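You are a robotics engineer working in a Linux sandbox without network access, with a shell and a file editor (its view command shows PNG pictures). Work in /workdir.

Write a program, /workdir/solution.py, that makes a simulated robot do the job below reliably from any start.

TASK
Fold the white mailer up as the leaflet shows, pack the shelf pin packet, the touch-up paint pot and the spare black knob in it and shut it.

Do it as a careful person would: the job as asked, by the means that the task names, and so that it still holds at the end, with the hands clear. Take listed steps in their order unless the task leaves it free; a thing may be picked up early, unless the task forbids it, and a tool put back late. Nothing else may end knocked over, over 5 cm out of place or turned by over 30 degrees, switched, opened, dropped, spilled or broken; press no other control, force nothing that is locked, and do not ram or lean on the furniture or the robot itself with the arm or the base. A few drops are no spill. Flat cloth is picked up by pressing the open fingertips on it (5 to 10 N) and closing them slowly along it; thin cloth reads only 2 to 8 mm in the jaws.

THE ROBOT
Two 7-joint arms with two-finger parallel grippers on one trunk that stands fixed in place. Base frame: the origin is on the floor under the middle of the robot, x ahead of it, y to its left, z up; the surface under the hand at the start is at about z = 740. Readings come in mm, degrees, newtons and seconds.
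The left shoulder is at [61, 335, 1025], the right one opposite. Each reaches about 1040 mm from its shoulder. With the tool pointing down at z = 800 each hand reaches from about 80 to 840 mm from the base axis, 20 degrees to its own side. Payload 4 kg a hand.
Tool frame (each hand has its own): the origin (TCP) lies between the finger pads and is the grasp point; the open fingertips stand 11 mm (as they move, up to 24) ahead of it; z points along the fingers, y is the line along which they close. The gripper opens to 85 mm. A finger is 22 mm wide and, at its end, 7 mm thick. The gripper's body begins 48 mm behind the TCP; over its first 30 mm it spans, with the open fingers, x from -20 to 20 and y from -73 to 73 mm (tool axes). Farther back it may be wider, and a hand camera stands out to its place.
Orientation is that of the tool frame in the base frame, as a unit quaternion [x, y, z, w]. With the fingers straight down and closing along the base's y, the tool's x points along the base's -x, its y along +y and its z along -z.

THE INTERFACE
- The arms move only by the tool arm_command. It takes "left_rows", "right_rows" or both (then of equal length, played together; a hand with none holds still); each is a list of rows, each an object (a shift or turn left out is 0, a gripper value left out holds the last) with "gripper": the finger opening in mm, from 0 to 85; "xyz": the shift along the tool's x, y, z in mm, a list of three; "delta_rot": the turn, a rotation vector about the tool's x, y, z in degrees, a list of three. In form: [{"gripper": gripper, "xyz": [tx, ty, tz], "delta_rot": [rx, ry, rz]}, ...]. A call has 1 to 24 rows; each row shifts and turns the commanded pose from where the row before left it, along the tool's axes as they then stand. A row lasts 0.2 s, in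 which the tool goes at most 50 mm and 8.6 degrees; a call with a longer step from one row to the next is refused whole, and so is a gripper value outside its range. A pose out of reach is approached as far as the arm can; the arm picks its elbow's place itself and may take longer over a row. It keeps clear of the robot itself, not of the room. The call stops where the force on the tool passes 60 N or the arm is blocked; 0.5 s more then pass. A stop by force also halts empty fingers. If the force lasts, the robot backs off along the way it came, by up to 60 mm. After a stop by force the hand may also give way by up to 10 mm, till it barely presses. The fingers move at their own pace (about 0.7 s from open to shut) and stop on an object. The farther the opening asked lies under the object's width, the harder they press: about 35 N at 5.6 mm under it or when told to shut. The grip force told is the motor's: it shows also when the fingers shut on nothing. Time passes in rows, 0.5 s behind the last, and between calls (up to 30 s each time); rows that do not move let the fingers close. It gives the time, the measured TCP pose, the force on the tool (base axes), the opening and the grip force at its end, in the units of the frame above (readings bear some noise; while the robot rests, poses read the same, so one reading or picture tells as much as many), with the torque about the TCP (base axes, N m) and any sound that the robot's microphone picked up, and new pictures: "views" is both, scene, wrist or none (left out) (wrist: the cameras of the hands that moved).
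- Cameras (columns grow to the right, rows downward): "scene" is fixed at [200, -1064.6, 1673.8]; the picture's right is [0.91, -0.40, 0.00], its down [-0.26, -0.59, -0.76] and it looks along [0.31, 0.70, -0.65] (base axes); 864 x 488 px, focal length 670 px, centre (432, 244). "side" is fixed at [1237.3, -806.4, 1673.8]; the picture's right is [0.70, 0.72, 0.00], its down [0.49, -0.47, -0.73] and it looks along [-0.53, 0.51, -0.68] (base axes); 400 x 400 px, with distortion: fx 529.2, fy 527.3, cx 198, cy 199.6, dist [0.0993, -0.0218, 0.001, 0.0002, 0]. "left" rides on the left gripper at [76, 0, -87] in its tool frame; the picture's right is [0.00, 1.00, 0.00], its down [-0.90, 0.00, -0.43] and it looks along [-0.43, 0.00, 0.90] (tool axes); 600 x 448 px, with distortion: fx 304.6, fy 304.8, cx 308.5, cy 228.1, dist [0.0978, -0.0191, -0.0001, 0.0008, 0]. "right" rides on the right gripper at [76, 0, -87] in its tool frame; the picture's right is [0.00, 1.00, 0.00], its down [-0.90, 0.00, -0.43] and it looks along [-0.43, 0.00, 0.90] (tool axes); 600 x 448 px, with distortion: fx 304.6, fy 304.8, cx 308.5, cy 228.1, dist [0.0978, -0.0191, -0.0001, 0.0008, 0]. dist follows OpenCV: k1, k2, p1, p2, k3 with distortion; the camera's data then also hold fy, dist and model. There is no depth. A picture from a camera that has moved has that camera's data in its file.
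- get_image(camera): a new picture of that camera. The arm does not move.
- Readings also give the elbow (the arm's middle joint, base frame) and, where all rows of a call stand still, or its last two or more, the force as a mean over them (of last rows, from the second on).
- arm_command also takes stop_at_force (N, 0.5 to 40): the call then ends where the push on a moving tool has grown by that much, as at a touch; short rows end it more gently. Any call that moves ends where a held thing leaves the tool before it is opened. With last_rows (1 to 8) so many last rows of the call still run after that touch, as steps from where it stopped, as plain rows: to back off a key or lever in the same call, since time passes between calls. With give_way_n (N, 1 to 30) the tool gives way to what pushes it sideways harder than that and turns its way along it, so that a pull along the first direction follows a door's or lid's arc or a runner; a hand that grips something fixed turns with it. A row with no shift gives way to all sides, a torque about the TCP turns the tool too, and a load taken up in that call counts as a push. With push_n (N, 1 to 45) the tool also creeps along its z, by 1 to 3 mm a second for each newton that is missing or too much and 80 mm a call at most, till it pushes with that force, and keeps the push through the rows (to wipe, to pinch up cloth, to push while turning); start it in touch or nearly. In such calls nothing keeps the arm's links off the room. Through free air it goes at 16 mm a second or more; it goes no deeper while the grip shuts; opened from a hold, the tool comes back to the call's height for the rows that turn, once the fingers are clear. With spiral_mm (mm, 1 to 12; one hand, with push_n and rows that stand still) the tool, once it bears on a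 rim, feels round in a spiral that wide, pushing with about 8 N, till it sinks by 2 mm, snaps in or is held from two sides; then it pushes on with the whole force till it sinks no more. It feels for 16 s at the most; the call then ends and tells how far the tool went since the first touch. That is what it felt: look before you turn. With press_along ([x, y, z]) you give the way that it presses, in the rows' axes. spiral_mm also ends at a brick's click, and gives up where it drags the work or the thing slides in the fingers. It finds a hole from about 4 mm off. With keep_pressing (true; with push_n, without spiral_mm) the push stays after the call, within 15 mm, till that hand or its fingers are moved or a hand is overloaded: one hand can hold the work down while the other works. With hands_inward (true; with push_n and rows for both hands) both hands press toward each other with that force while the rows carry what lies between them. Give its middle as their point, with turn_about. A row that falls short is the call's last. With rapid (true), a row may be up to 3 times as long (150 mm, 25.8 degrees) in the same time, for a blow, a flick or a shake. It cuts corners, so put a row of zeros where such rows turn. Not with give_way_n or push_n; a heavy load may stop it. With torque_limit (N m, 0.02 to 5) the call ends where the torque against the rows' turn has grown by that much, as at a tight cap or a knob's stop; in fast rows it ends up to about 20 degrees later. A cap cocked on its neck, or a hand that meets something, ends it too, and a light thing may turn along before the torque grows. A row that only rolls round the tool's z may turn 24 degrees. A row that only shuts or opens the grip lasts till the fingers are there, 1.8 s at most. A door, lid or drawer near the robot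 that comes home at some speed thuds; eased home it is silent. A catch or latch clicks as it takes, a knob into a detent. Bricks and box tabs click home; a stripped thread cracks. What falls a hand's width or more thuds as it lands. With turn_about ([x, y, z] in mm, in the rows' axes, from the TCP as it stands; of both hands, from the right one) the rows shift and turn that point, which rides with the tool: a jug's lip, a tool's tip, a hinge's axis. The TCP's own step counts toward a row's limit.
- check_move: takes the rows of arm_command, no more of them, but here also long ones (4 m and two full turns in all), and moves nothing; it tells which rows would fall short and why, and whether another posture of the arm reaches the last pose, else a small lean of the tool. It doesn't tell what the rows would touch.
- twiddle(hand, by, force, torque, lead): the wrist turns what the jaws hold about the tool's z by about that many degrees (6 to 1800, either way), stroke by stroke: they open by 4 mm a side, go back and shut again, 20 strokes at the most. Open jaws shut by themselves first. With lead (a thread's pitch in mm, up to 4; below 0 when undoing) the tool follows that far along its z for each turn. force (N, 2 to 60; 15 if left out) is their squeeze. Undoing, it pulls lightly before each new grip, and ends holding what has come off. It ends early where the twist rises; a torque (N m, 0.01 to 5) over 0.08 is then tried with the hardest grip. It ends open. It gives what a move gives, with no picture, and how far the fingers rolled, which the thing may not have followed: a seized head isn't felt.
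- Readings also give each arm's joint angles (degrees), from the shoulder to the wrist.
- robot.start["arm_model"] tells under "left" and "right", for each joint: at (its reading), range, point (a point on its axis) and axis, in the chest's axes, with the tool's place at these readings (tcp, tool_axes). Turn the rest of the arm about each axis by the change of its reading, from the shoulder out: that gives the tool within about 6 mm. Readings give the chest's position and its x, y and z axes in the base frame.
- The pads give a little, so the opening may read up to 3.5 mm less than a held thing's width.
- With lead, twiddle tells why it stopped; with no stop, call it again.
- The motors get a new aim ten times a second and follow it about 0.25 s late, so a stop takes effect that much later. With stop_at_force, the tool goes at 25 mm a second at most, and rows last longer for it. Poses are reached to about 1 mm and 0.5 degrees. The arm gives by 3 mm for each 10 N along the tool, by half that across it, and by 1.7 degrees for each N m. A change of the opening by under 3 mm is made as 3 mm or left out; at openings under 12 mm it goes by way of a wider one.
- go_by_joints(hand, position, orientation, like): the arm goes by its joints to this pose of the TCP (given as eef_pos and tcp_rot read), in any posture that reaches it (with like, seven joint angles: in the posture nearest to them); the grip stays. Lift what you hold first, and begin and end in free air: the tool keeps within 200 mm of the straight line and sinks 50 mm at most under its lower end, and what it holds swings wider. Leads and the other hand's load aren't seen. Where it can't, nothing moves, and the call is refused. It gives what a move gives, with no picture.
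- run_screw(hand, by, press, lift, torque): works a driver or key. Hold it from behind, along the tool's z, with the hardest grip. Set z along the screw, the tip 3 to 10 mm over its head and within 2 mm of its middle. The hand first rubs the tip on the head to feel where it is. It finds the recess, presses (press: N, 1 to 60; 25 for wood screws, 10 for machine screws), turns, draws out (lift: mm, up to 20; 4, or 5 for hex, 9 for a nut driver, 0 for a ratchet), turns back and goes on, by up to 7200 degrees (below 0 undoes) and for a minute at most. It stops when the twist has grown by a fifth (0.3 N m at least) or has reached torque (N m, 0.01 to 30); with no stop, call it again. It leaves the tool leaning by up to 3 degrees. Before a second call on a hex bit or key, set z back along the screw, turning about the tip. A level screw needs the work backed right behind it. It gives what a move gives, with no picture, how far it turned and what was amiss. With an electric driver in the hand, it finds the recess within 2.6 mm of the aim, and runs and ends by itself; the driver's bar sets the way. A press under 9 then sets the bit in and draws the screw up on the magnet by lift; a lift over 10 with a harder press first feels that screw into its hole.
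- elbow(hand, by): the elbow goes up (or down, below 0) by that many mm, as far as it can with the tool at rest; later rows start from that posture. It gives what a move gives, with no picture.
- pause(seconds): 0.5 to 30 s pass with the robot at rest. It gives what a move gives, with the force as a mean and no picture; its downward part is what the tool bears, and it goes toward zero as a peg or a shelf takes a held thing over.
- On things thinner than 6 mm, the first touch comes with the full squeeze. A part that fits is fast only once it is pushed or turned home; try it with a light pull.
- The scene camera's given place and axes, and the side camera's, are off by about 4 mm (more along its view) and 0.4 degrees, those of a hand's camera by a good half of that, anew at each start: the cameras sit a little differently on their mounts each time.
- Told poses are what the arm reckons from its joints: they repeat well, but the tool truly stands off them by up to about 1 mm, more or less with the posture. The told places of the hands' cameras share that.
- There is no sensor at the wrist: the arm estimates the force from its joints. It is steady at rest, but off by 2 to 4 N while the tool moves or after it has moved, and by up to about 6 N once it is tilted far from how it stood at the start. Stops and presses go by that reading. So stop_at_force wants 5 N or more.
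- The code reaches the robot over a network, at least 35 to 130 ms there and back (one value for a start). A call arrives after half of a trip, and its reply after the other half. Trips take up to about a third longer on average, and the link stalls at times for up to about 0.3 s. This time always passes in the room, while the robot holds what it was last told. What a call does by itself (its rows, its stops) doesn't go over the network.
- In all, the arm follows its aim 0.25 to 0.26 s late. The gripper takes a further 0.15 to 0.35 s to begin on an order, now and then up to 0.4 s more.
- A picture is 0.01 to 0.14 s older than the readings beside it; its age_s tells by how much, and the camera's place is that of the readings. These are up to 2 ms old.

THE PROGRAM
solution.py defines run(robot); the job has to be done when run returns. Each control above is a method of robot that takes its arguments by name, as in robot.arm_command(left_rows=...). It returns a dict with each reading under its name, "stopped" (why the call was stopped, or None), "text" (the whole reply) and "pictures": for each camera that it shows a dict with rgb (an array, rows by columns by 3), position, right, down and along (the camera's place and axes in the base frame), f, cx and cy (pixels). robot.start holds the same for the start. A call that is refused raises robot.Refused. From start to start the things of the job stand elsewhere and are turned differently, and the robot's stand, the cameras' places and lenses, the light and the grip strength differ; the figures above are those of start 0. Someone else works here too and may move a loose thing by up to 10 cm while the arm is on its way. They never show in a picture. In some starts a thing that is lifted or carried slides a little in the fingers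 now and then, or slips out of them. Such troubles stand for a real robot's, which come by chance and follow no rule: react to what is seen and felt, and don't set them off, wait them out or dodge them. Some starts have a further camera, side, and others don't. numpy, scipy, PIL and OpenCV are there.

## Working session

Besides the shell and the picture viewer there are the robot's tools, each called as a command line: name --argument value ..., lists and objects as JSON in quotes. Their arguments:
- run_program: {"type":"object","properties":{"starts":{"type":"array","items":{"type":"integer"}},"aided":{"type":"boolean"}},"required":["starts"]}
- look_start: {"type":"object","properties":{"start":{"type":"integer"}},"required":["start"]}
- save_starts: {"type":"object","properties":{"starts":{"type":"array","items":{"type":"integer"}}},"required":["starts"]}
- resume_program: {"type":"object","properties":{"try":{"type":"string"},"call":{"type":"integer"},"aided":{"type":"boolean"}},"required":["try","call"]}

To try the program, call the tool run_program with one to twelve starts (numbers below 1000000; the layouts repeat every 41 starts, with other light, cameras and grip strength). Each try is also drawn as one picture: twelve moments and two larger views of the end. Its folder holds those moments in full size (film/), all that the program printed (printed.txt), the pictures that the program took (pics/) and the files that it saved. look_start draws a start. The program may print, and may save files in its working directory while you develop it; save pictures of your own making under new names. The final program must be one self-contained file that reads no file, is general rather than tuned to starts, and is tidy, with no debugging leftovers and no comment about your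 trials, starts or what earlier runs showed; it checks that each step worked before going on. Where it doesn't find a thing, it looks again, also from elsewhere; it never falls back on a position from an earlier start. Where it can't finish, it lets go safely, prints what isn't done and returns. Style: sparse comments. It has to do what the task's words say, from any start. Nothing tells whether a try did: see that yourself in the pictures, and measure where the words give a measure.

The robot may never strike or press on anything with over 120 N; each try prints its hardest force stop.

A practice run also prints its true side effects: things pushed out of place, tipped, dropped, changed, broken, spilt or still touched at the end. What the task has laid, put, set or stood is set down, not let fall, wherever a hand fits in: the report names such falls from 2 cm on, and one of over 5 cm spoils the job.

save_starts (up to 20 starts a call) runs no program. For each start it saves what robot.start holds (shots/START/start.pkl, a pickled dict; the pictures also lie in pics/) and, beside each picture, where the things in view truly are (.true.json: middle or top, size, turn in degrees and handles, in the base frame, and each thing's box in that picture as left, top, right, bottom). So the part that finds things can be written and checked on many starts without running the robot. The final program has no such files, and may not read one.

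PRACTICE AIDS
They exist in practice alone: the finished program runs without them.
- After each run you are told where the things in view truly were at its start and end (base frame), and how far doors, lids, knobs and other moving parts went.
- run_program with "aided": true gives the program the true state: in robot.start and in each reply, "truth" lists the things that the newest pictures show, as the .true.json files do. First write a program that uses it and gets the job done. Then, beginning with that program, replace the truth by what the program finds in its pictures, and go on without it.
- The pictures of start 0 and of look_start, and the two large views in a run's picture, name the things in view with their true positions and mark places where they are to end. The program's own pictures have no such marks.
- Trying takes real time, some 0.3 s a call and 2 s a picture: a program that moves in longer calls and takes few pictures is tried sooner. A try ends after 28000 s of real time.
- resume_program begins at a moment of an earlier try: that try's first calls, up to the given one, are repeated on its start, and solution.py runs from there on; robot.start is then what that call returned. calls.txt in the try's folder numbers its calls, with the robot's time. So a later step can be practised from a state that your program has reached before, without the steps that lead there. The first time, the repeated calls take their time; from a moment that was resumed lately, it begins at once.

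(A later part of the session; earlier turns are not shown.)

run_program --starts '[19,23,24,25,26,27,28,29,30]' --aided true

```text
start 19: the program ran to its end; ended at 1134 s after 462 calls; force stops 0; side effects: none; picture: runs/114_start19/film.png
truly, at the start (base frame, mm): white mailer middle [569.0, -239.0, 742.0], turned -166.0 degrees; shelf pin packet middle [701.0, 44.0, 750.0], turned -133.0 degrees; white mailer inside top [570.0, -243.0, 743.0], turned -166.0 degrees; touch-up paint pot middle [486.0, 65.0, 755.0], turned -81.0 degrees; spare black knob middle [503.0, 11.0, 752.0], turned -100.0 degrees; white mailer right outer wall middle [454.0, -268.0, 742.0], turned to -0.0 degrees (shut 90.0, open 0.0); white mailer right wall top middle [422.0, -276.0, 742.0], turned to 0.0 degrees (shut 90.0, open 0.0); white mailer right back ear middle [483.0, -348.0, 742.0], turned to -0.0 degrees (shut 90.0, open 0.0); white mailer right inner wall middle [391.0, -284.0, 742.0], turned to 0.0 degrees (shut 90.0, open 0.0); white mailer right front ear middle [441.0, -184.0, 742.0], turned to -0.0 degrees (shut 90.0, open 0.0); white mailer right lid wing middle [515.0, -430.0, 743.0], turned to 0.0 degrees (shut 90.0, open 0.0); white mailer back wall middle [590.0, -323.0, 742.0], turned to 0.3 degrees (shut 90.0, open 0.0); white mailer front wall middle [547.0, -156.0, 742.0], turned to -0.0 degrees (shut 90.0, open 0.0); white mailer lid middle [611.0, -404.0, 743.0], turned to 0.4 degrees (shut 90.0, open 0.0); white mailer left back ear middle [696.0, -294.0, 742.0], turned to -0.0 degrees (shut 90.0, open 0.0); white mailer tuck flap middle [631.0, -483.0, 744.0], turned to -0.0 degrees (shut 90.0, open 0.0)
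truly, at the end (base frame, mm): white mailer middle [506.0, -53.0, 741.0], turned 180.0 degrees; shelf pin packet middle [507.0, -79.0, 753.0], turned 90.0 degrees; white mailer inside top [506.0, -57.0, 743.0], turned 180.0 degrees; touch-up paint pot middle [531.0, -33.0, 758.0], turned -82.0 degrees; spare black knob middle [478.0, -34.0, 755.0], turned -100.0 degrees; green cloth middle [576.0, -649.0, 741.0], its own corners [[415.0, -839.0, 741.0], [720.0, -837.0, 741.0], [727.0, -472.0, 741.0], [422.0, -473.0, 741.0]], 100% lying open
truly, parts that move: white mailer right outer wall turns from 90 (shut) to 0 (open) degrees: -0 at the start, -0.3 to 90.5 on the way, 89.5 at the end; white mailer right wall top turns from 90 (shut) to 0 (open) degrees: 0 at the start, 0 to 99.1 on the way, 90.1 at the end; white mailer right back ear turns from 90 (shut) to 0 (open) degrees: -0 at the start, -50.2 to 157.8 on the way, 89.5 at the end; white mailer right inner wall turns from 90 (shut) to 0 (open) degrees: 0 at the start, 0 to 109.4 on the way, 89.2 at the end; white mailer right front ear turns from 90 (shut) to 0 (open) degrees: -0 at the start, -2 to 164.1 on the way, 89.5 at the end; white mailer right lid wing turns from 90 (shut) to 0 (open) degrees: 0 at the start, -15.4 to 161.4 on the way, 95.3 at the end; white mailer back wall turns from 90 (shut) to 0 (open) degrees: 0.3 at the start, -0 to 153.6 on the way, 91 at the end; white mailer front wall turns from 90 (shut) to 0 (open) degrees: -0 at the start, -0 to 133.4 on the way, 89.4 at the end

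start 23: the program ran to its end; ended at 1094 s after 457 calls; force stops 0; side effects: none; picture: runs/114_start23/film.png
truly, at the start (base frame, mm): white mailer middle [514.0, -261.0, 742.0], turned -92.0 degrees; shelf pin packet middle [682.0, 26.0, 750.0], turned 121.0 degrees; white mailer inside top [518.0, -262.0, 743.0], turned -92.0 degrees; touch-up paint pot middle [382.0, 34.0, 755.0], turned 27.0 degrees; spare black knob middle [600.0, 1.0, 752.0], turned 35.0 degrees; white mailer right outer wall middle [509.0, -379.0, 742.0], turned to 0.7 degrees (shut 90.0, open 0.0); white mailer right wall top middle [508.0, -412.0, 742.0], turned to 0.4 degrees (shut 90.0, open 0.0); white mailer right back ear middle [594.0, -375.0, 742.0], turned to -0.0 degrees (shut 90.0, open 0.0); white mailer right front ear middle [425.0, -368.0, 742.0], turned to 0.0 degrees (shut 90.0, open 0.0); white mailer back wall middle [600.0, -265.0, 742.0], turned to -0.0 degrees (shut 90.0, open 0.0); white mailer front wall middle [428.0, -258.0, 742.0], turned to 0.0 degrees (shut 90.0, open 0.0); white mailer right inner wall middle [506.0, -444.0, 743.0], turned to 0.3 degrees (shut 90.0, open 0.0); white mailer right lid wing middle [681.0, -367.0, 741.0], turned to 0.0 degrees (shut 90.0, open 0.0); white mailer lid middle [684.0, -269.0, 741.0], turned to 0.0 degrees (shut 90.0, open 0.0); white mailer left outer wall middle [519.0, -143.0, 742.0], turned to 0.1 degrees (shut 90.0, open 0.0); white mailer left back ear middle [603.0, -155.0, 742.0], turned to -0.0 degrees (shut 90.0, open 0.0)
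truly, at the end (base frame, mm): white mailer middle [472.0, -73.0, 741.0], turned 180.0 degrees; shelf pin packet middle [473.0, -97.0, 753.0], turned 0.0 degrees; white mailer inside top [472.0, -77.0, 743.0], turned 180.0 degrees; touch-up paint pot middle [498.0, -54.0, 758.0], turned 26.0 degrees; spare black knob middle [444.0, -51.0, 755.0], turned 35.0 degrees; green cloth middle [526.0, -649.0, 741.0], its own corners [[365.0, -839.0, 741.0], [670.0, -837.0, 741.0], [676.0, -472.0, 741.0], [372.0, -474.0, 741.0]], 100% lying open
truly, parts that move: white mailer right outer wall turns from 90 (shut) to 0 (open) degrees: 0.7 at the start, -1.3 to 90.5 on the way, 89.5 at the end; white mailer right wall top turns from 90 (shut) to 0 (open) degrees: 0.4 at the start, -0 to 98.9 on the way, 91.5 at the end; white mailer right back ear turns from 90 (shut) to 0 (open) degrees: -0 at the start, -27.8 to 154.8 on the way, 89.5 at the end; white mailer right front ear turns from 90 (shut) to 0 (open) degrees: 0 at the start, -44.3 to 169.9 on the way, 89.8 at the end; white mailer back wall turns from 90 (shut) to 0 (open) degrees: -0 at the start, -0.1 to 148 on the way, 90.9 at the end; white mailer front wall turns from 90 (shut) to 0 (open) degrees: 0 at the start, 0 to 150.8 on the way, 89.3 at the end; white mailer right inner wall turns from 90 (shut) to 0 (open) degrees: 0.3 at the start, 0.1 to 108.8 on the way, 87.8 at the end; white mailer right lid wing turns from 90 (shut) to 0 (open) degrees: 0 at the start, -15.9 to 161.1 on the way, 95.2 at the end

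start 24: the program ran to its end; ended at 1108 s after 466 calls; force stops 0; side effects: none; picture: runs/114_start24/film.png
truly, at the start (base frame, mm): white mailer middle [579.0, -117.0, 741.0], turned -139.0 degrees; shelf pin packet middle [449.0, 45.0, 750.0], turned 35.0 degrees; white mailer inside top [581.0, -120.0, 743.0], turned -139.0 degrees; touch-up paint pot middle [431.0, 115.0, 755.0], turned 157.0 degrees; spare black knob middle [605.0, 122.0, 752.0], turned -113.0 degrees; white mailer right outer wall middle [490.0, -194.0, 741.0], turned to -0.0 degrees (shut 90.0, open 0.0); white mailer right wall top middle [465.0, -216.0, 741.0], turned to 0.0 degrees (shut 90.0, open 0.0); white mailer right back ear middle [552.0, -253.0, 741.0], turned to 0.0 degrees (shut 90.0, open 0.0); white mailer right inner wall middle [441.0, -237.0, 741.0], turned to 0.0 degrees (shut 90.0, open 0.0); white mailer right front ear middle [440.0, -125.0, 741.0], turned to -0.0 degrees (shut 90.0, open 0.0); white mailer back wall middle [635.0, -181.0, 741.0], turned to -0.0 degrees (shut 90.0, open 0.0); white mailer front wall middle [522.0, -52.0, 741.0], turned to 0.0 degrees (shut 90.0, open 0.0); white mailer right lid wing middle [617.0, -310.0, 741.0], turned to 0.0 degrees (shut 90.0, open 0.0); white mailer lid middle [691.0, -245.0, 741.0], turned to -0.0 degrees (shut 90.0, open 0.0); white mailer left front ear middle [606.0, 20.0, 741.0], turned to -0.0 degrees (shut 90.0, open 0.0); white mailer left outer wall middle [668.0, -39.0, 741.0], turned to -0.0 degrees (shut 90.0, open 0.0)
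truly, at the end (base frame, mm): white mailer middle [522.0, -40.0, 741.0], turned 180.0 degrees; shelf pin packet middle [519.0, -68.0, 753.0], turned -1.0 degrees; white mailer inside top [522.0, -44.0, 743.0], turned 180.0 degrees; touch-up paint pot middle [547.0, -20.0, 758.0], turned 155.0 degrees; spare black knob middle [495.0, -19.0, 755.0], turned -113.0 degrees; green cloth middle [576.0, -599.0, 741.0], its own corners [[415.0, -789.0, 741.0], [720.0, -788.0, 741.0], [726.0, -423.0, 741.0], [421.0, -424.0, 741.0]], 100% lying open
truly, parts that move: white mailer right outer wall turns from 90 (shut) to 0 (open) degrees: -0 at the start, -1.7 to 90.5 on the way, 89.5 at the end; white mailer right wall top turns from 90 (shut) to 0 (open) degrees: 0 at the start, -1 to 99.3 on the way, 91.4 at the end; white mailer right back ear turns from 90 (shut) to 0 (open) degrees: 0 at the start, -41.7 to 155.7 on the way, 89.5 at the end; white mailer right inner wall turns from 90 (shut) to 0 (open) degrees: 0 at the start, 0 to 109.3 on the way, 87.9 at the end; white mailer right front ear turns from 90 (shut) to 0 (open) degrees: -0 at the start, -41 to 164.3 on the way, 89.5 at the end; white mailer back wall turns from 90 (shut) to 0 (open) degrees: -0 at the start, -0.1 to 151.4 on the way, 91 at the end; white mailer front wall turns from 90 (shut) to 0 (open) degrees: 0 at the start, 0 to 149.9 on the way, 89.3 at the end; white mailer right lid wing turns from 90 (shut) to 0 (open) degrees: 0 at the start, -15.2 to 159.2 on the way, 93.2 at the end

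start 25: the program ran to its end; ended at 1180 s after 478 calls; force stops 0; side effects: none; picture: runs/114_start25/film.png
truly, at the start (base frame, mm): white mailer middle [516.0, -168.0, 742.0], turned -85.0 degrees; shelf pin packet middle [547.0, 129.0, 750.0], turned -7.0 degrees; white mailer inside top [520.0, -168.0, 743.0], turned -85.0 degrees; touch-up paint pot middle [580.0, 201.0, 755.0], turned 55.0 degrees; spare black knob middle [631.0, 109.0, 752.0], turned 118.0 degrees; white mailer right front ear middle [441.0, -285.0, 742.0], turned to -0.0 degrees (shut 90.0, open 0.0); white mailer right outer wall middle [526.0, -286.0, 742.0], turned to 0.7 degrees (shut 90.0, open 0.0); white mailer right wall top middle [529.0, -318.0, 742.0], turned to 0.5 degrees (shut 90.0, open 0.0); white mailer front wall middle [431.0, -176.0, 742.0], turned to 0.0 degrees (shut 90.0, open 0.0); white mailer right inner wall middle [532.0, -351.0, 743.0], turned to 0.4 degrees (shut 90.0, open 0.0); white mailer right back ear middle [610.0, -270.0, 742.0], turned to -0.0 degrees (shut 90.0, open 0.0); white mailer left inner wall middle [500.0, 14.0, 742.0], turned to -0.0 degrees (shut 90.0, open 0.0); white mailer back wall middle [602.0, -161.0, 742.0], turned to -0.0 degrees (shut 90.0, open 0.0); white mailer left wall top middle [502.0, -18.0, 742.0], turned to -0.0 degrees (shut 90.0, open 0.0); white mailer left front ear middle [422.0, -66.0, 742.0], turned to 0.1 degrees (shut 90.0, open 0.0); white mailer left outer wall middle [505.0, -51.0, 742.0], turned to 0.2 degrees (shut 90.0, open 0.0)
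truly, at the end (base frame, mm): white mailer middle [510.0, -54.0, 741.0], turned -180.0 degrees; shelf pin packet middle [505.0, -78.0, 753.0], turned -1.0 degrees; white mailer inside top [510.0, -58.0, 743.0], turned -180.0 degrees; touch-up paint pot middle [532.0, -32.0, 758.0], turned 55.0 degrees; spare black knob middle [480.0, -33.0, 755.0], turned 117.0 degrees; green cloth middle [576.0, -549.0, 741.0], its own corners [[415.0, -739.0, 741.0], [720.0, -737.0, 741.0], [726.0, -372.0, 741.0], [422.0, -374.0, 741.0]], 100% lying open; filler tub middle [505.0, -797.0, 761.0], turned -90.0 degrees; stain bottle middle [593.0, -797.0, 773.0], turned -90.0 degrees; roller sleeve middle [675.0, -797.0, 778.0], turned 90.0 degrees
truly, parts that move: white mailer right front ear turns from 90 (shut) to 0 (open) degrees: -0 at the start, -42.9 to 155.1 on the way, 89.5 at the end; white mailer right outer wall turns from 90 (shut) to 0 (open) degrees: 0.7 at the start, -0.3 to 90.5 on the way, 89.5 at the end; white mailer right wall top turns from 90 (shut) to 0 (open) degrees: 0.5 at the start, 0.3 to 99 on the way, 90.3 at the end; white mailer front wall turns from 90 (shut) to 0 (open) degrees: 0 at the start, 0 to 150.4 on the way, 89.4 at the end; white mailer right inner wall turns from 90 (shut) to 0 (open) degrees: 0.4 at the start, 0.3 to 109.6 on the way, 89 at the end; white mailer right back ear turns from 90 (shut) to 0 (open) degrees: -0 at the start, -53.9 to 164.4 on the way, 89.6 at the end; white mailer left inner wall turns from 90 (shut) to 0 (open) degrees: -0 at the start, -0 to 109.3 on the way, 87.6 at the end; white mailer back wall turns from 90 (shut) to 0 (open) degrees: -0 at the start, -0.2 to 154.7 on the way, 91 at the end

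start 26: the program ran to its end; ended at 1036 s after 421 calls; force stops 0; side effects: none; picture: runs/114_start26/film.png
truly, at the start (base frame, mm): white mailer middle [592.0, -58.0, 741.0], turned 155.0 degrees; shelf pin packet middle [749.0, 85.0, 750.0], turned -3.0 degrees; white mailer inside top [591.0, -62.0, 743.0], turned 155.0 degrees; touch-up paint pot middle [448.0, 144.0, 755.0], turned -48.0 degrees; spare black knob middle [517.0, 142.0, 752.0], turned 58.0 degrees; white mailer back wall middle [556.0, -137.0, 741.0], turned to -0.0 degrees (shut 90.0, open 0.0); white mailer lid middle [521.0, -213.0, 741.0], turned to -0.0 degrees (shut 90.0, open 0.0); white mailer right lid wing middle [431.0, -172.0, 741.0], turned to 0.0 degrees (shut 90.0, open 0.0); white mailer right back ear middle [457.0, -89.0, 741.0], turned to 0.0 degrees (shut 90.0, open 0.0); white mailer tuck flap middle [487.0, -286.0, 741.0], turned to -0.0 degrees (shut 90.0, open 0.0); white mailer left lid wing middle [610.0, -255.0, 741.0], turned to 0.0 degrees (shut 90.0, open 0.0); white mailer left back ear middle [656.0, -181.0, 741.0], turned to 0.0 degrees (shut 90.0, open 0.0); white mailer right outer wall middle [485.0, -9.0, 741.0], turned to -0.0 degrees (shut 90.0, open 0.0); white mailer right wall top middle [455.0, 5.0, 741.0], turned to 0.0 degrees (shut 90.0, open 0.0); white mailer left outer wall middle [699.0, -108.0, 741.0], turned to -0.0 degrees (shut 90.0, open 0.0); white mailer right inner wall middle [426.0, 19.0, 741.0], turned to 0.0 degrees (shut 90.0, open 0.0)
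truly, at the end (base frame, mm): white mailer middle [504.0, -56.0, 741.0], turned 180.0 degrees; shelf pin packet middle [503.0, -81.0, 753.0], turned -90.0 degrees; white mailer inside top [504.0, -60.0, 743.0], turned 180.0 degrees; touch-up paint pot middle [530.0, -37.0, 758.0], turned 11.0 degrees; spare black knob middle [477.0, -37.0, 755.0], turned 58.0 degrees; green cloth middle [576.0, -599.0, 741.0], its own corners [[415.0, -789.0, 741.0], [720.0, -787.0, 741.0], [727.0, -422.0, 741.0], [421.0, -424.0, 741.0]], 100% lying open
truly, parts that move: white mailer back wall turns from 90 (shut) to 0 (open) degrees: -0 at the start, -0 to 148.3 on the way, 91 at the end; white mailer lid turns from 90 (shut) to 0 (open) degrees: -0 at the start, -4.5 to 91.3 on the way, 91.3 at the end; white mailer right lid wing turns from 90 (shut) to 0 (open) degrees: 0 at the start, -15.5 to 164.9 on the way, 96.2 at the end; white mailer right back ear turns from 90 (shut) to 0 (open) degrees: 0 at the start, -28.4 to 165.2 on the way, 89.5 at the end; white mailer tuck flap turns from 90 (shut) to 0 (open) degrees: -0 at the start, -0.6 to 118.1 on the way, 88.3 at the end; white mailer left lid wing turns from 90 (shut) to 0 (open) degrees: 0 at the start, -15.4 to 163 on the way, 96.5 at the end; white mailer left back ear turns from 90 (shut) to 0 (open) degrees: 0 at the start, -13.5 to 154.9 on the way, 89.5 at the end; white mailer right outer wall turns from 90 (shut) to 0 (open) degrees: -0 at the start, -0.9 to 90.5 on the way, 89.5 at the end

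start 27: the program ran to its end; ended at 1092 s after 435 calls; force stops 0; side effects: none; picture: runs/114_start27/film.png
truly, at the start (base frame, mm): white mailer middle [521.0, -154.0, 741.0], turned -93.0 degrees; shelf pin packet middle [658.0, 115.0, 750.0], turned -10.0 degrees; white mailer inside top [525.0, -154.0, 743.0], turned -93.0 degrees; touch-up paint pot middle [490.0, 136.0, 755.0], turned 85.0 degrees; spare black knob middle [584.0, 87.0, 752.0], turned 58.0 degrees; white mailer right outer wall middle [514.0, -272.0, 741.0], turned to -0.0 degrees (shut 90.0, open 0.0); white mailer right front ear middle [430.0, -259.0, 741.0], turned to -0.0 degrees (shut 90.0, open 0.0); white mailer right wall top middle [512.0, -305.0, 741.0], turned to 0.0 degrees (shut 90.0, open 0.0); white mailer right inner wall middle [510.0, -337.0, 741.0], turned to 0.0 degrees (shut 90.0, open 0.0); white mailer front wall middle [436.0, -149.0, 741.0], turned to 0.0 degrees (shut 90.0, open 0.0); white mailer right back ear middle [599.0, -269.0, 741.0], turned to 0.0 degrees (shut 90.0, open 0.0); white mailer back wall middle [607.0, -159.0, 741.0], turned to -0.0 degrees (shut 90.0, open 0.0); white mailer left inner wall middle [532.0, 29.0, 741.0], turned to 0.0 degrees (shut 90.0, open 0.0); white mailer right lid wing middle [686.0, -263.0, 741.0], turned to 0.0 degrees (shut 90.0, open 0.0); white mailer left front ear middle [443.0, -40.0, 741.0], turned to -0.0 degrees (shut 90.0, open 0.0); white mailer left outer wall middle [528.0, -36.0, 741.0], turned to -0.0 degrees (shut 90.0, open 0.0)
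truly, at the end (base frame, mm): white mailer middle [504.0, -57.0, 741.0], turned -180.0 degrees; shelf pin packet middle [503.0, -84.0, 753.0], turned -89.0 degrees; white mailer inside top [504.0, -61.0, 743.0], turned -180.0 degrees; touch-up paint pot middle [529.0, -38.0, 758.0], turned 85.0 degrees; spare black knob middle [474.0, -37.0, 755.0], turned 59.0 degrees; green cloth middle [576.0, -599.0, 741.0], its own corners [[415.0, -789.0, 741.0], [720.0, -787.0, 741.0], [727.0, -422.0, 741.0], [421.0, -424.0, 741.0]], 100% lying open
truly, parts that move: white mailer right outer wall turns from 90 (shut) to 0 (open) degrees: -0 at the start, -0.2 to 90.5 on the way, 89.5 at the end; white mailer right front ear turns from 90 (shut) to 0 (open) degrees: -0 at the start, -41 to 157.7 on the way, 89.5 at the end; white mailer right wall top turns from 90 (shut) to 0 (open) degrees: 0 at the start, 0 to 99 on the way, 91.9 at the end; white mailer right inner wall turns from 90 (shut) to 0 (open) degrees: 0 at the start, 0 to 109.3 on the way, 87.4 at the end; white mailer front wall turns from 90 (shut) to 0 (open) degrees: 0 at the start, 0 to 150 on the way, 89.4 at the end; white mailer right back ear turns from 90 (shut) to 0 (open) degrees: 0 at the start, -48.2 to 161.2 on the way, 89.5 at the end; white mailer back wall turns from 90 (shut) to 0 (open) degrees: -0 at the start, -0.1 to 153.1 on the way, 90.9 at the end; white mailer left inner wall turns from 90 (shut) to 0 (open) degrees: 0 at the start, 0 to 109.3 on the way, 90.1 at the end

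start 28: the program ran to its end; ended at 1019 s after 420 calls; force stops 0; side effects: none; picture: runs/114_start28/film.png
truly, at the start (base frame, mm): white mailer middle [577.0, -229.0, 742.0], turned 157.0 degrees; shelf pin packet middle [391.0, 90.0, 750.0], turned 15.0 degrees; white mailer inside top [576.0, -232.0, 743.0], turned 157.0 degrees; touch-up paint pot middle [574.0, 28.0, 755.0], turned -142.0 degrees; spare black knob middle [414.0, 6.0, 752.0], turned 18.0 degrees; white mailer lid middle [511.0, -386.0, 742.0], turned to 0.4 degrees (shut 90.0, open 0.0); white mailer tuck flap middle [480.0, -460.0, 743.0], turned to 0.0 degrees (shut 90.0, open 0.0); white mailer left lid wing middle [602.0, -425.0, 742.0], turned to -0.0 degrees (shut 90.0, open 0.0); white mailer back wall middle [544.0, -308.0, 742.0], turned to 0.2 degrees (shut 90.0, open 0.0); white mailer right lid wing middle [420.0, -349.0, 742.0], turned to -0.0 degrees (shut 90.0, open 0.0); white mailer left back ear middle [646.0, -349.0, 742.0], turned to -0.0 degrees (shut 90.0, open 0.0); white mailer right back ear middle [443.0, -265.0, 742.0], turned to -0.0 degrees (shut 90.0, open 0.0); white mailer left outer wall middle [686.0, -274.0, 742.0], turned to -0.0 degrees (shut 90.0, open 0.0); white mailer right outer wall middle [468.0, -183.0, 742.0], turned to -0.0 degrees (shut 90.0, open 0.0); white mailer left wall top middle [716.0, -287.0, 742.0], turned to 0.0 degrees (shut 90.0, open 0.0); white mailer right wall top middle [438.0, -171.0, 742.0], turned to 0.0 degrees (shut 90.0, open 0.0)
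truly, at the end (base frame, mm): white mailer middle [473.0, -77.0, 741.0], turned 180.0 degrees; shelf pin packet middle [471.0, -103.0, 753.0], turned 0.0 degrees; white mailer inside top [473.0, -81.0, 743.0], turned 180.0 degrees; touch-up paint pot middle [498.0, -57.0, 758.0], turned -142.0 degrees; spare black knob middle [444.0, -58.0, 755.0], turned 18.0 degrees; green cloth middle [526.0, -649.0, 741.0], its own corners [[365.0, -839.0, 741.0], [670.0, -837.0, 741.0], [677.0, -472.0, 741.0], [372.0, -474.0, 741.0]], 100% lying open
truly, parts that move: white mailer lid turns from 90 (shut) to 0 (open) degrees: 0.4 at the start, -5.2 to 91.5 on the way, 91.5 at the end; white mailer tuck flap turns from 90 (shut) to 0 (open) degrees: 0 at the start, -0.2 to 109.5 on the way, 88 at the end; white mailer left lid wing turns from 90 (shut) to 0 (open) degrees: -0 at the start, -15.6 to 159.3 on the way, 93.2 at the end; white mailer back wall turns from 90 (shut) to 0 (open) degrees: 0.2 at the start, -0.1 to 152 on the way, 90.9 at the end; white mailer right lid wing turns from 90 (shut) to 0 (open) degrees: -0 at the start, -15.3 to 169.1 on the way, 99.3 at the end; white mailer left back ear turns from 90 (shut) to 0 (open) degrees: -0 at the start, -44.3 to 153.3 on the way, 89.5 at the end; white mailer right back ear turns from 90 (shut) to 0 (open) degrees: -0 at the start, -44.3 to 162 on the way, 89.5 at the end; white mailer left outer wall turns from 90 (shut) to 0 (open) degrees: -0 at the start, -0 to 90.6 on the way, 89.5 at the end

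start 29: the program ran to its end; ended at 1087 s after 434 calls; force stops 0; side effects: none; picture: runs/114_start29/film.png
truly, at the start (base frame, mm): white mailer middle [491.0, -42.0, 741.0], turned -84.0 degrees; shelf pin packet middle [659.0, 163.0, 750.0], turned -171.0 degrees; white mailer inside top [495.0, -42.0, 743.0], turned -84.0 degrees; touch-up paint pot middle [411.0, 229.0, 755.0], turned 10.0 degrees; spare black knob middle [523.0, 223.0, 752.0], turned -173.0 degrees; white mailer front wall middle [405.0, -51.0, 741.0], turned to 0.0 degrees (shut 90.0, open 0.0); white mailer right front ear middle [418.0, -161.0, 741.0], turned to -0.0 degrees (shut 90.0, open 0.0); white mailer right outer wall middle [503.0, -160.0, 741.0], turned to -0.0 degrees (shut 90.0, open 0.0); white mailer right wall top middle [506.0, -192.0, 741.0], turned to 0.0 degrees (shut 90.0, open 0.0); white mailer back wall middle [576.0, -33.0, 741.0], turned to -0.0 degrees (shut 90.0, open 0.0); white mailer right back ear middle [586.0, -143.0, 741.0], turned to 0.0 degrees (shut 90.0, open 0.0); white mailer left front ear middle [395.0, 58.0, 741.0], turned to -0.0 degrees (shut 90.0, open 0.0); white mailer right inner wall middle [510.0, -225.0, 741.0], turned to 0.0 degrees (shut 90.0, open 0.0); white mailer left outer wall middle [478.0, 75.0, 741.0], turned to -0.0 degrees (shut 90.0, open 0.0); white mailer left inner wall middle [471.0, 140.0, 741.0], turned to 0.0 degrees (shut 90.0, open 0.0); white mailer left wall top middle [475.0, 108.0, 741.0], turned to 0.0 degrees (shut 90.0, open 0.0)
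truly, at the end (base frame, mm): white mailer middle [474.0, -75.0, 741.0], turned 180.0 degrees; shelf pin packet middle [475.0, -98.0, 753.0], turned 0.0 degrees; white mailer inside top [474.0, -79.0, 743.0], turned 180.0 degrees; touch-up paint pot middle [498.0, -55.0, 758.0], turned 9.0 degrees; spare black knob middle [446.0, -55.0, 755.0], turned -173.0 degrees; green cloth middle [526.0, -499.0, 741.0], its own corners [[365.0, -689.0, 741.0], [670.0, -688.0, 741.0], [676.0, -323.0, 741.0], [371.0, -324.0, 741.0]], 100% lying open; stain bottle middle [543.0, -747.0, 773.0], turned -90.0 degrees; roller sleeve middle [625.0, -747.0, 778.0], turned 90.0 degrees; filler tub middle [455.0, -747.0, 761.0], turned -90.0 degrees
truly, parts that move: white mailer front wall turns from 90 (shut) to 0 (open) degrees: 0 at the start, 0 to 150.5 on the way, 89.4 at the end; white mailer right front ear turns from 90 (shut) to 0 (open) degrees: -0 at the start, -43.4 to 162.2 on the way, 89.5 at the end; white mailer right outer wall turns from 90 (shut) to 0 (open) degrees: -0 at the start, -0.3 to 90.6 on the way, 89.5 at the end; white mailer right wall top turns from 90 (shut) to 0 (open) degrees: 0 at the start, 0 to 99.2 on the way, 92.5 at the end; white mailer back wall turns from 90 (shut) to 0 (open) degrees: -0 at the start, -0.2 to 152.7 on the way, 91 at the end; white mailer right back ear turns from 90 (shut) to 0 (open) degrees: 0 at the start, -46.9 to 158.9 on the way, 89.5 at the end; white mailer left front ear turns from 90 (shut) to 0 (open) degrees: -0 at the start, -43.4 to 158.3 on the way, 89.5 at the end; white mailer right inner wall turns from 90 (shut) to 0 (open) degrees: 0 at the start, 0 to 109.4 on the way, 86.8 at the end

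start 30: the program ran to its end; ended at 1116 s after 461 calls; force stops 1, the hardest at 60 N; side effects: none; picture: runs/114_start30/film.png
truly, at the start (base frame, mm): white mailer middle [572.0, -114.0, 741.0], turned -72.0 degrees; shelf pin packet middle [595.0, 147.0, 750.0], turned 168.0 degrees; white mailer inside top [576.0, -113.0, 743.0], turned -72.0 degrees; touch-up paint pot middle [428.0, 121.0, 755.0], turned 80.0 degrees; spare black knob middle [788.0, 84.0, 752.0], turned 23.0 degrees; white mailer right front ear middle [525.0, -245.0, 741.0], turned to -0.0 degrees (shut 90.0, open 0.0); white mailer front wall middle [491.0, -140.0, 741.0], turned to 0.0 degrees (shut 90.0, open 0.0); white mailer right outer wall middle [608.0, -226.0, 741.0], turned to -0.0 degrees (shut 90.0, open 0.0); white mailer right wall top middle [618.0, -258.0, 741.0], turned to 0.0 degrees (shut 90.0, open 0.0); white mailer right inner wall middle [628.0, -288.0, 741.0], turned to 0.0 degrees (shut 90.0, open 0.0); white mailer left inner wall middle [516.0, 60.0, 741.0], turned to 0.0 degrees (shut 90.0, open 0.0); white mailer left front ear middle [458.0, -35.0, 741.0], turned to -0.0 degrees (shut 90.0, open 0.0); white mailer right back ear middle [686.0, -193.0, 741.0], turned to 0.0 degrees (shut 90.0, open 0.0); white mailer left wall top middle [526.0, 30.0, 741.0], turned to 0.0 degrees (shut 90.0, open 0.0); white mailer back wall middle [654.0, -88.0, 741.0], turned to -0.0 degrees (shut 90.0, open 0.0); white mailer left outer wall middle [536.0, -2.0, 741.0], turned to -0.0 degrees (shut 90.0, open 0.0)
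truly, at the end (base frame, mm): white mailer middle [508.0, -57.0, 741.0], turned 180.0 degrees; shelf pin packet middle [505.0, -82.0, 753.0], turned 179.0 degrees; white mailer inside top [508.0, -61.0, 743.0], turned 180.0 degrees; touch-up paint pot middle [533.0, -36.0, 758.0], turned 81.0 degrees; spare black knob middle [481.0, -37.0, 755.0], turned -52.0 degrees; green cloth middle [576.0, -549.0, 741.0], its own corners [[415.0, -739.0, 741.0], [720.0, -738.0, 741.0], [726.0, -373.0, 741.0], [421.0, -374.0, 741.0]], 100% lying open; filler tub middle [505.0, -797.0, 761.0], turned -90.0 degrees; stain bottle middle [593.0, -797.0, 773.0], turned -90.0 degrees; roller sleeve middle [675.0, -797.0, 778.0], turned 90.0 degrees
truly, parts that move: white mailer right front ear turns from 90 (shut) to 0 (open) degrees: -0 at the start, -45.5 to 157.4 on the way, 89.5 at the end; white mailer front wall turns from 90 (shut) to 0 (open) degrees: 0 at the start, 0 to 151.1 on the way, 89.3 at the end; white mailer right outer wall turns from 90 (shut) to 0 (open) degrees: -0 at the start, -0.8 to 90.5 on the way, 89.5 at the end; white mailer right wall top turns from 90 (shut) to 0 (open) degrees: 0 at the start, -1.2 to 99 on the way, 91.1 at the end; white mailer right inner wall turns from 90 (shut) to 0 (open) degrees: 0 at the start, 0 to 109.4 on the way, 88.2 at the end; white mailer left inner wall turns from 90 (shut) to 0 (open) degrees: 0 at the start, -0.1 to 109.2 on the way, 89.3 at the end; white mailer left front ear turns from 90 (shut) to 0 (open) degrees: -0 at the start, -45.5 to 155.6 on the way, 89.5 at the end; white mailer right back ear turns from 90 (shut) to 0 (open) degrees: 0 at the start, -40.6 to 162.4 on the way, 89.5 at the end
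```

```bash
cd /workdir; ./S; for d in runs/114*; do grep -h "stands.*back=" $d/log.txt | cut -c1-120; done
```

```text
== 114_start19 drags 1 changed [0, 0, 3024, 1901, 1245]
#62 stands 614,-161,-176 q0.97 front=78 | err [ 1.6 -0.8 -0.4] fw=78
While trying to pack the shelf pin packet: stopped in row 5 (left hand): the held thing left the tool; the commanded pose is now the measured one
DONE 460
END w+=95
== 114_start23 drags 3 changed [0, 3068, 1852, 1341]
   J#24 look/travel right [ 381. -307. 1060.] [ 30.  10. -17.] [-109   24 -125  112   16   63   11]
   MOVED paint pot 459 [382.  34.]
DONE 455
END w+=95 w-=96
== 114_start24 drags 3 changed [0, 2763, 1718, 1147]
   J#24 look/travel right [ 381. -307. 1060.] [ 30.  10. -17.] [-108   23 -124  111   16   63   10]
DONE 464
END
== 114_start25 drags 4 changed [0, 3157, 1920, 1386]
   J#24 look/travel right [ 381. -307. 1060.] [ 30.  10. -17.] [-109   23 -124  111   15   63   11]
#228 is_locked 503,-130,90 q0.89 o-=85 | err [-0.8  4.9  0.2] bw=88 Lbe=90 Liw=87 Low=90 Lwt=92
DONE 476
END w+=96 w-=96
== 114_start26 drags 1 changed [0, 3051, 1926, 1398]
DONE 419
END w+=96 w-=96
== 114_start27 drags 2 changed [0, 2956, 1843, 1318]
DONE 433
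END w+=96
== 114_start28 drags 1 changed [0, 3247, 1887, 1239]
DONE 418
END w+=99
== 114_start29 drags 3 changed [0, 2877, 1930, 1276]
DONE 432
END w+=96 w-=96
== 114_start30 drags 3 changed [0, 3102, 1881, 1255]
   note #19 lay_out/drag ['stopped in row 15 (left hand): the force on the tool passed its limit at 60 N (the readings are from after the stop); the commande']
While trying to raise the front wall: stopped in row 15 (left hand): the force on the tool passed its limit at 60 N (the readings are from after the stop); the commanded pose is now the measured one
#34 stands 555,-115,-78 q1.00 front=5 | err [ 0.1  1.2 -0. ] 
DONE 459
END w+=96 w-=95
#112 stands 575,-141,-179 q0.87 back=92 | err [ 1.5 -0.5  0.3] bw=92 fw=75 Lbe=-27 Rbe=-27
#125 stands 500,-130,-178 q0.98 back=89 | err [ 1.7  0.  -0.3] bw=88 Lbe=-13 Rbe=-13
#144 stands 578,-84,-180 q0.87 back=92 | err [-0.1 -1.   0.2] bw=92 fw=86 Lbe=-21 lid=7 Rbe=-21
#148 stands 547,-30,-180 q0.95 back=92 | err [0.5 1.2 0.4] bw=93 fw=84 Lbe=-29 Rbe=-29
#94 stands 585,-66,180 q0.99 back=89 | err [-0.2 -0.6  0.6] bw=88 Lbe=-14 Rbe=-14
#102 stands 543,-83,-179 q0.93 back=92 | err [ 0.5 -0.1 -0.3] bw=92 Lbe=-26 Rbe=-26
#94 stands 545,-120,-173 q0.94 back=92 | err [ 1.  -0.4 -0.1] bw=91 Lbe=-23 Rbe=-23
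#113 stands 501,24,-179 q0.94 back=92 | err [ 1.2 -0.3  0.5] bw=92 Lbe=-25 Rbe=-25
#134 stands 550,-25,-178 q0.86 back=91 | err [-1.9  0.5  0.1] bw=90 Lbe=-21 Rbe=-21
```

```bash
cd /workdir && ls && wc -l src/*.py && cat B D S
```

```text
B
D
L
LL
M
P
R
S
__pycache__
dev.py
ed.py
fake.py
g.py
geo.py
kin.py
lib.py
maps.py
mont.py
pics
pv.py
rect.py
runs
shots
solution.py
src
start0
tab.py
tab2.py
tmp
  111 src/a_geom.py
  152 src/b_arms.py
  106 src/c_view.py
  205 src/d_mailer.py
  126 src/e_things.py
   70 src/f_route.py
  138 src/g_bench.py
  362 src/h_fold.py
  158 src/i_pack.py
   62 src/j_shut.py
   77 src/k_job.py
   18 src/l_run.py
 1585 total
#!/bin/sh
# build the final solution
cd /workdir; cat src/[a-z]_*.py > solution.py; python -m pyflakes solution.py 2>/dev/null; wc -l solution.py
#!/bin/sh
cd /workdir; printf '%s\n' "import sys; sys.path.insert(0,'/workdir'); import dev" "def run(robot):" "    ${1:-dev.AIDED=1; dev.watch(); dev.drive(robot)}" > solution.py
#!/usr/bin/env python
import sys,glob,re,os
n=sys.argv[1] if len(sys.argv)>1 else sorted(os.listdir('/workdir/runs'))[-1][:3]
for d in sorted(glob.glob(f'/workdir/runs/{n}_*'),key=lambda d:int(d.split('start')[1])):
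    L=open(d+'/log.txt').read().split('\n'); print('==',os.path.basename(d),'drags',sum('lay_out' in l for l in L),'changed',[int(l.split()[1]) for l in L if 'changed' in l])
    for l in L:
        m=re.search(r'q(\d\.\d+).*err \[(.*?)\]',l)
        if m:
            e=[abs(float(x)) for x in m[2].split()]
            odd=re.search(r'(front|back|lid|w[+-]|o[+-])=(\d+) \|',l)
            if float(m[1])<0.75 or max(e[:2])>4 or e[2]>2 or 'NOT' in l or odd and int(odd[2])<80: print(l[:170])
        elif l.strip() and not re.search(r"lock_wall \['heard: click(, click)?'\]|changed|\{'|end box",l): print(l[:200])
```

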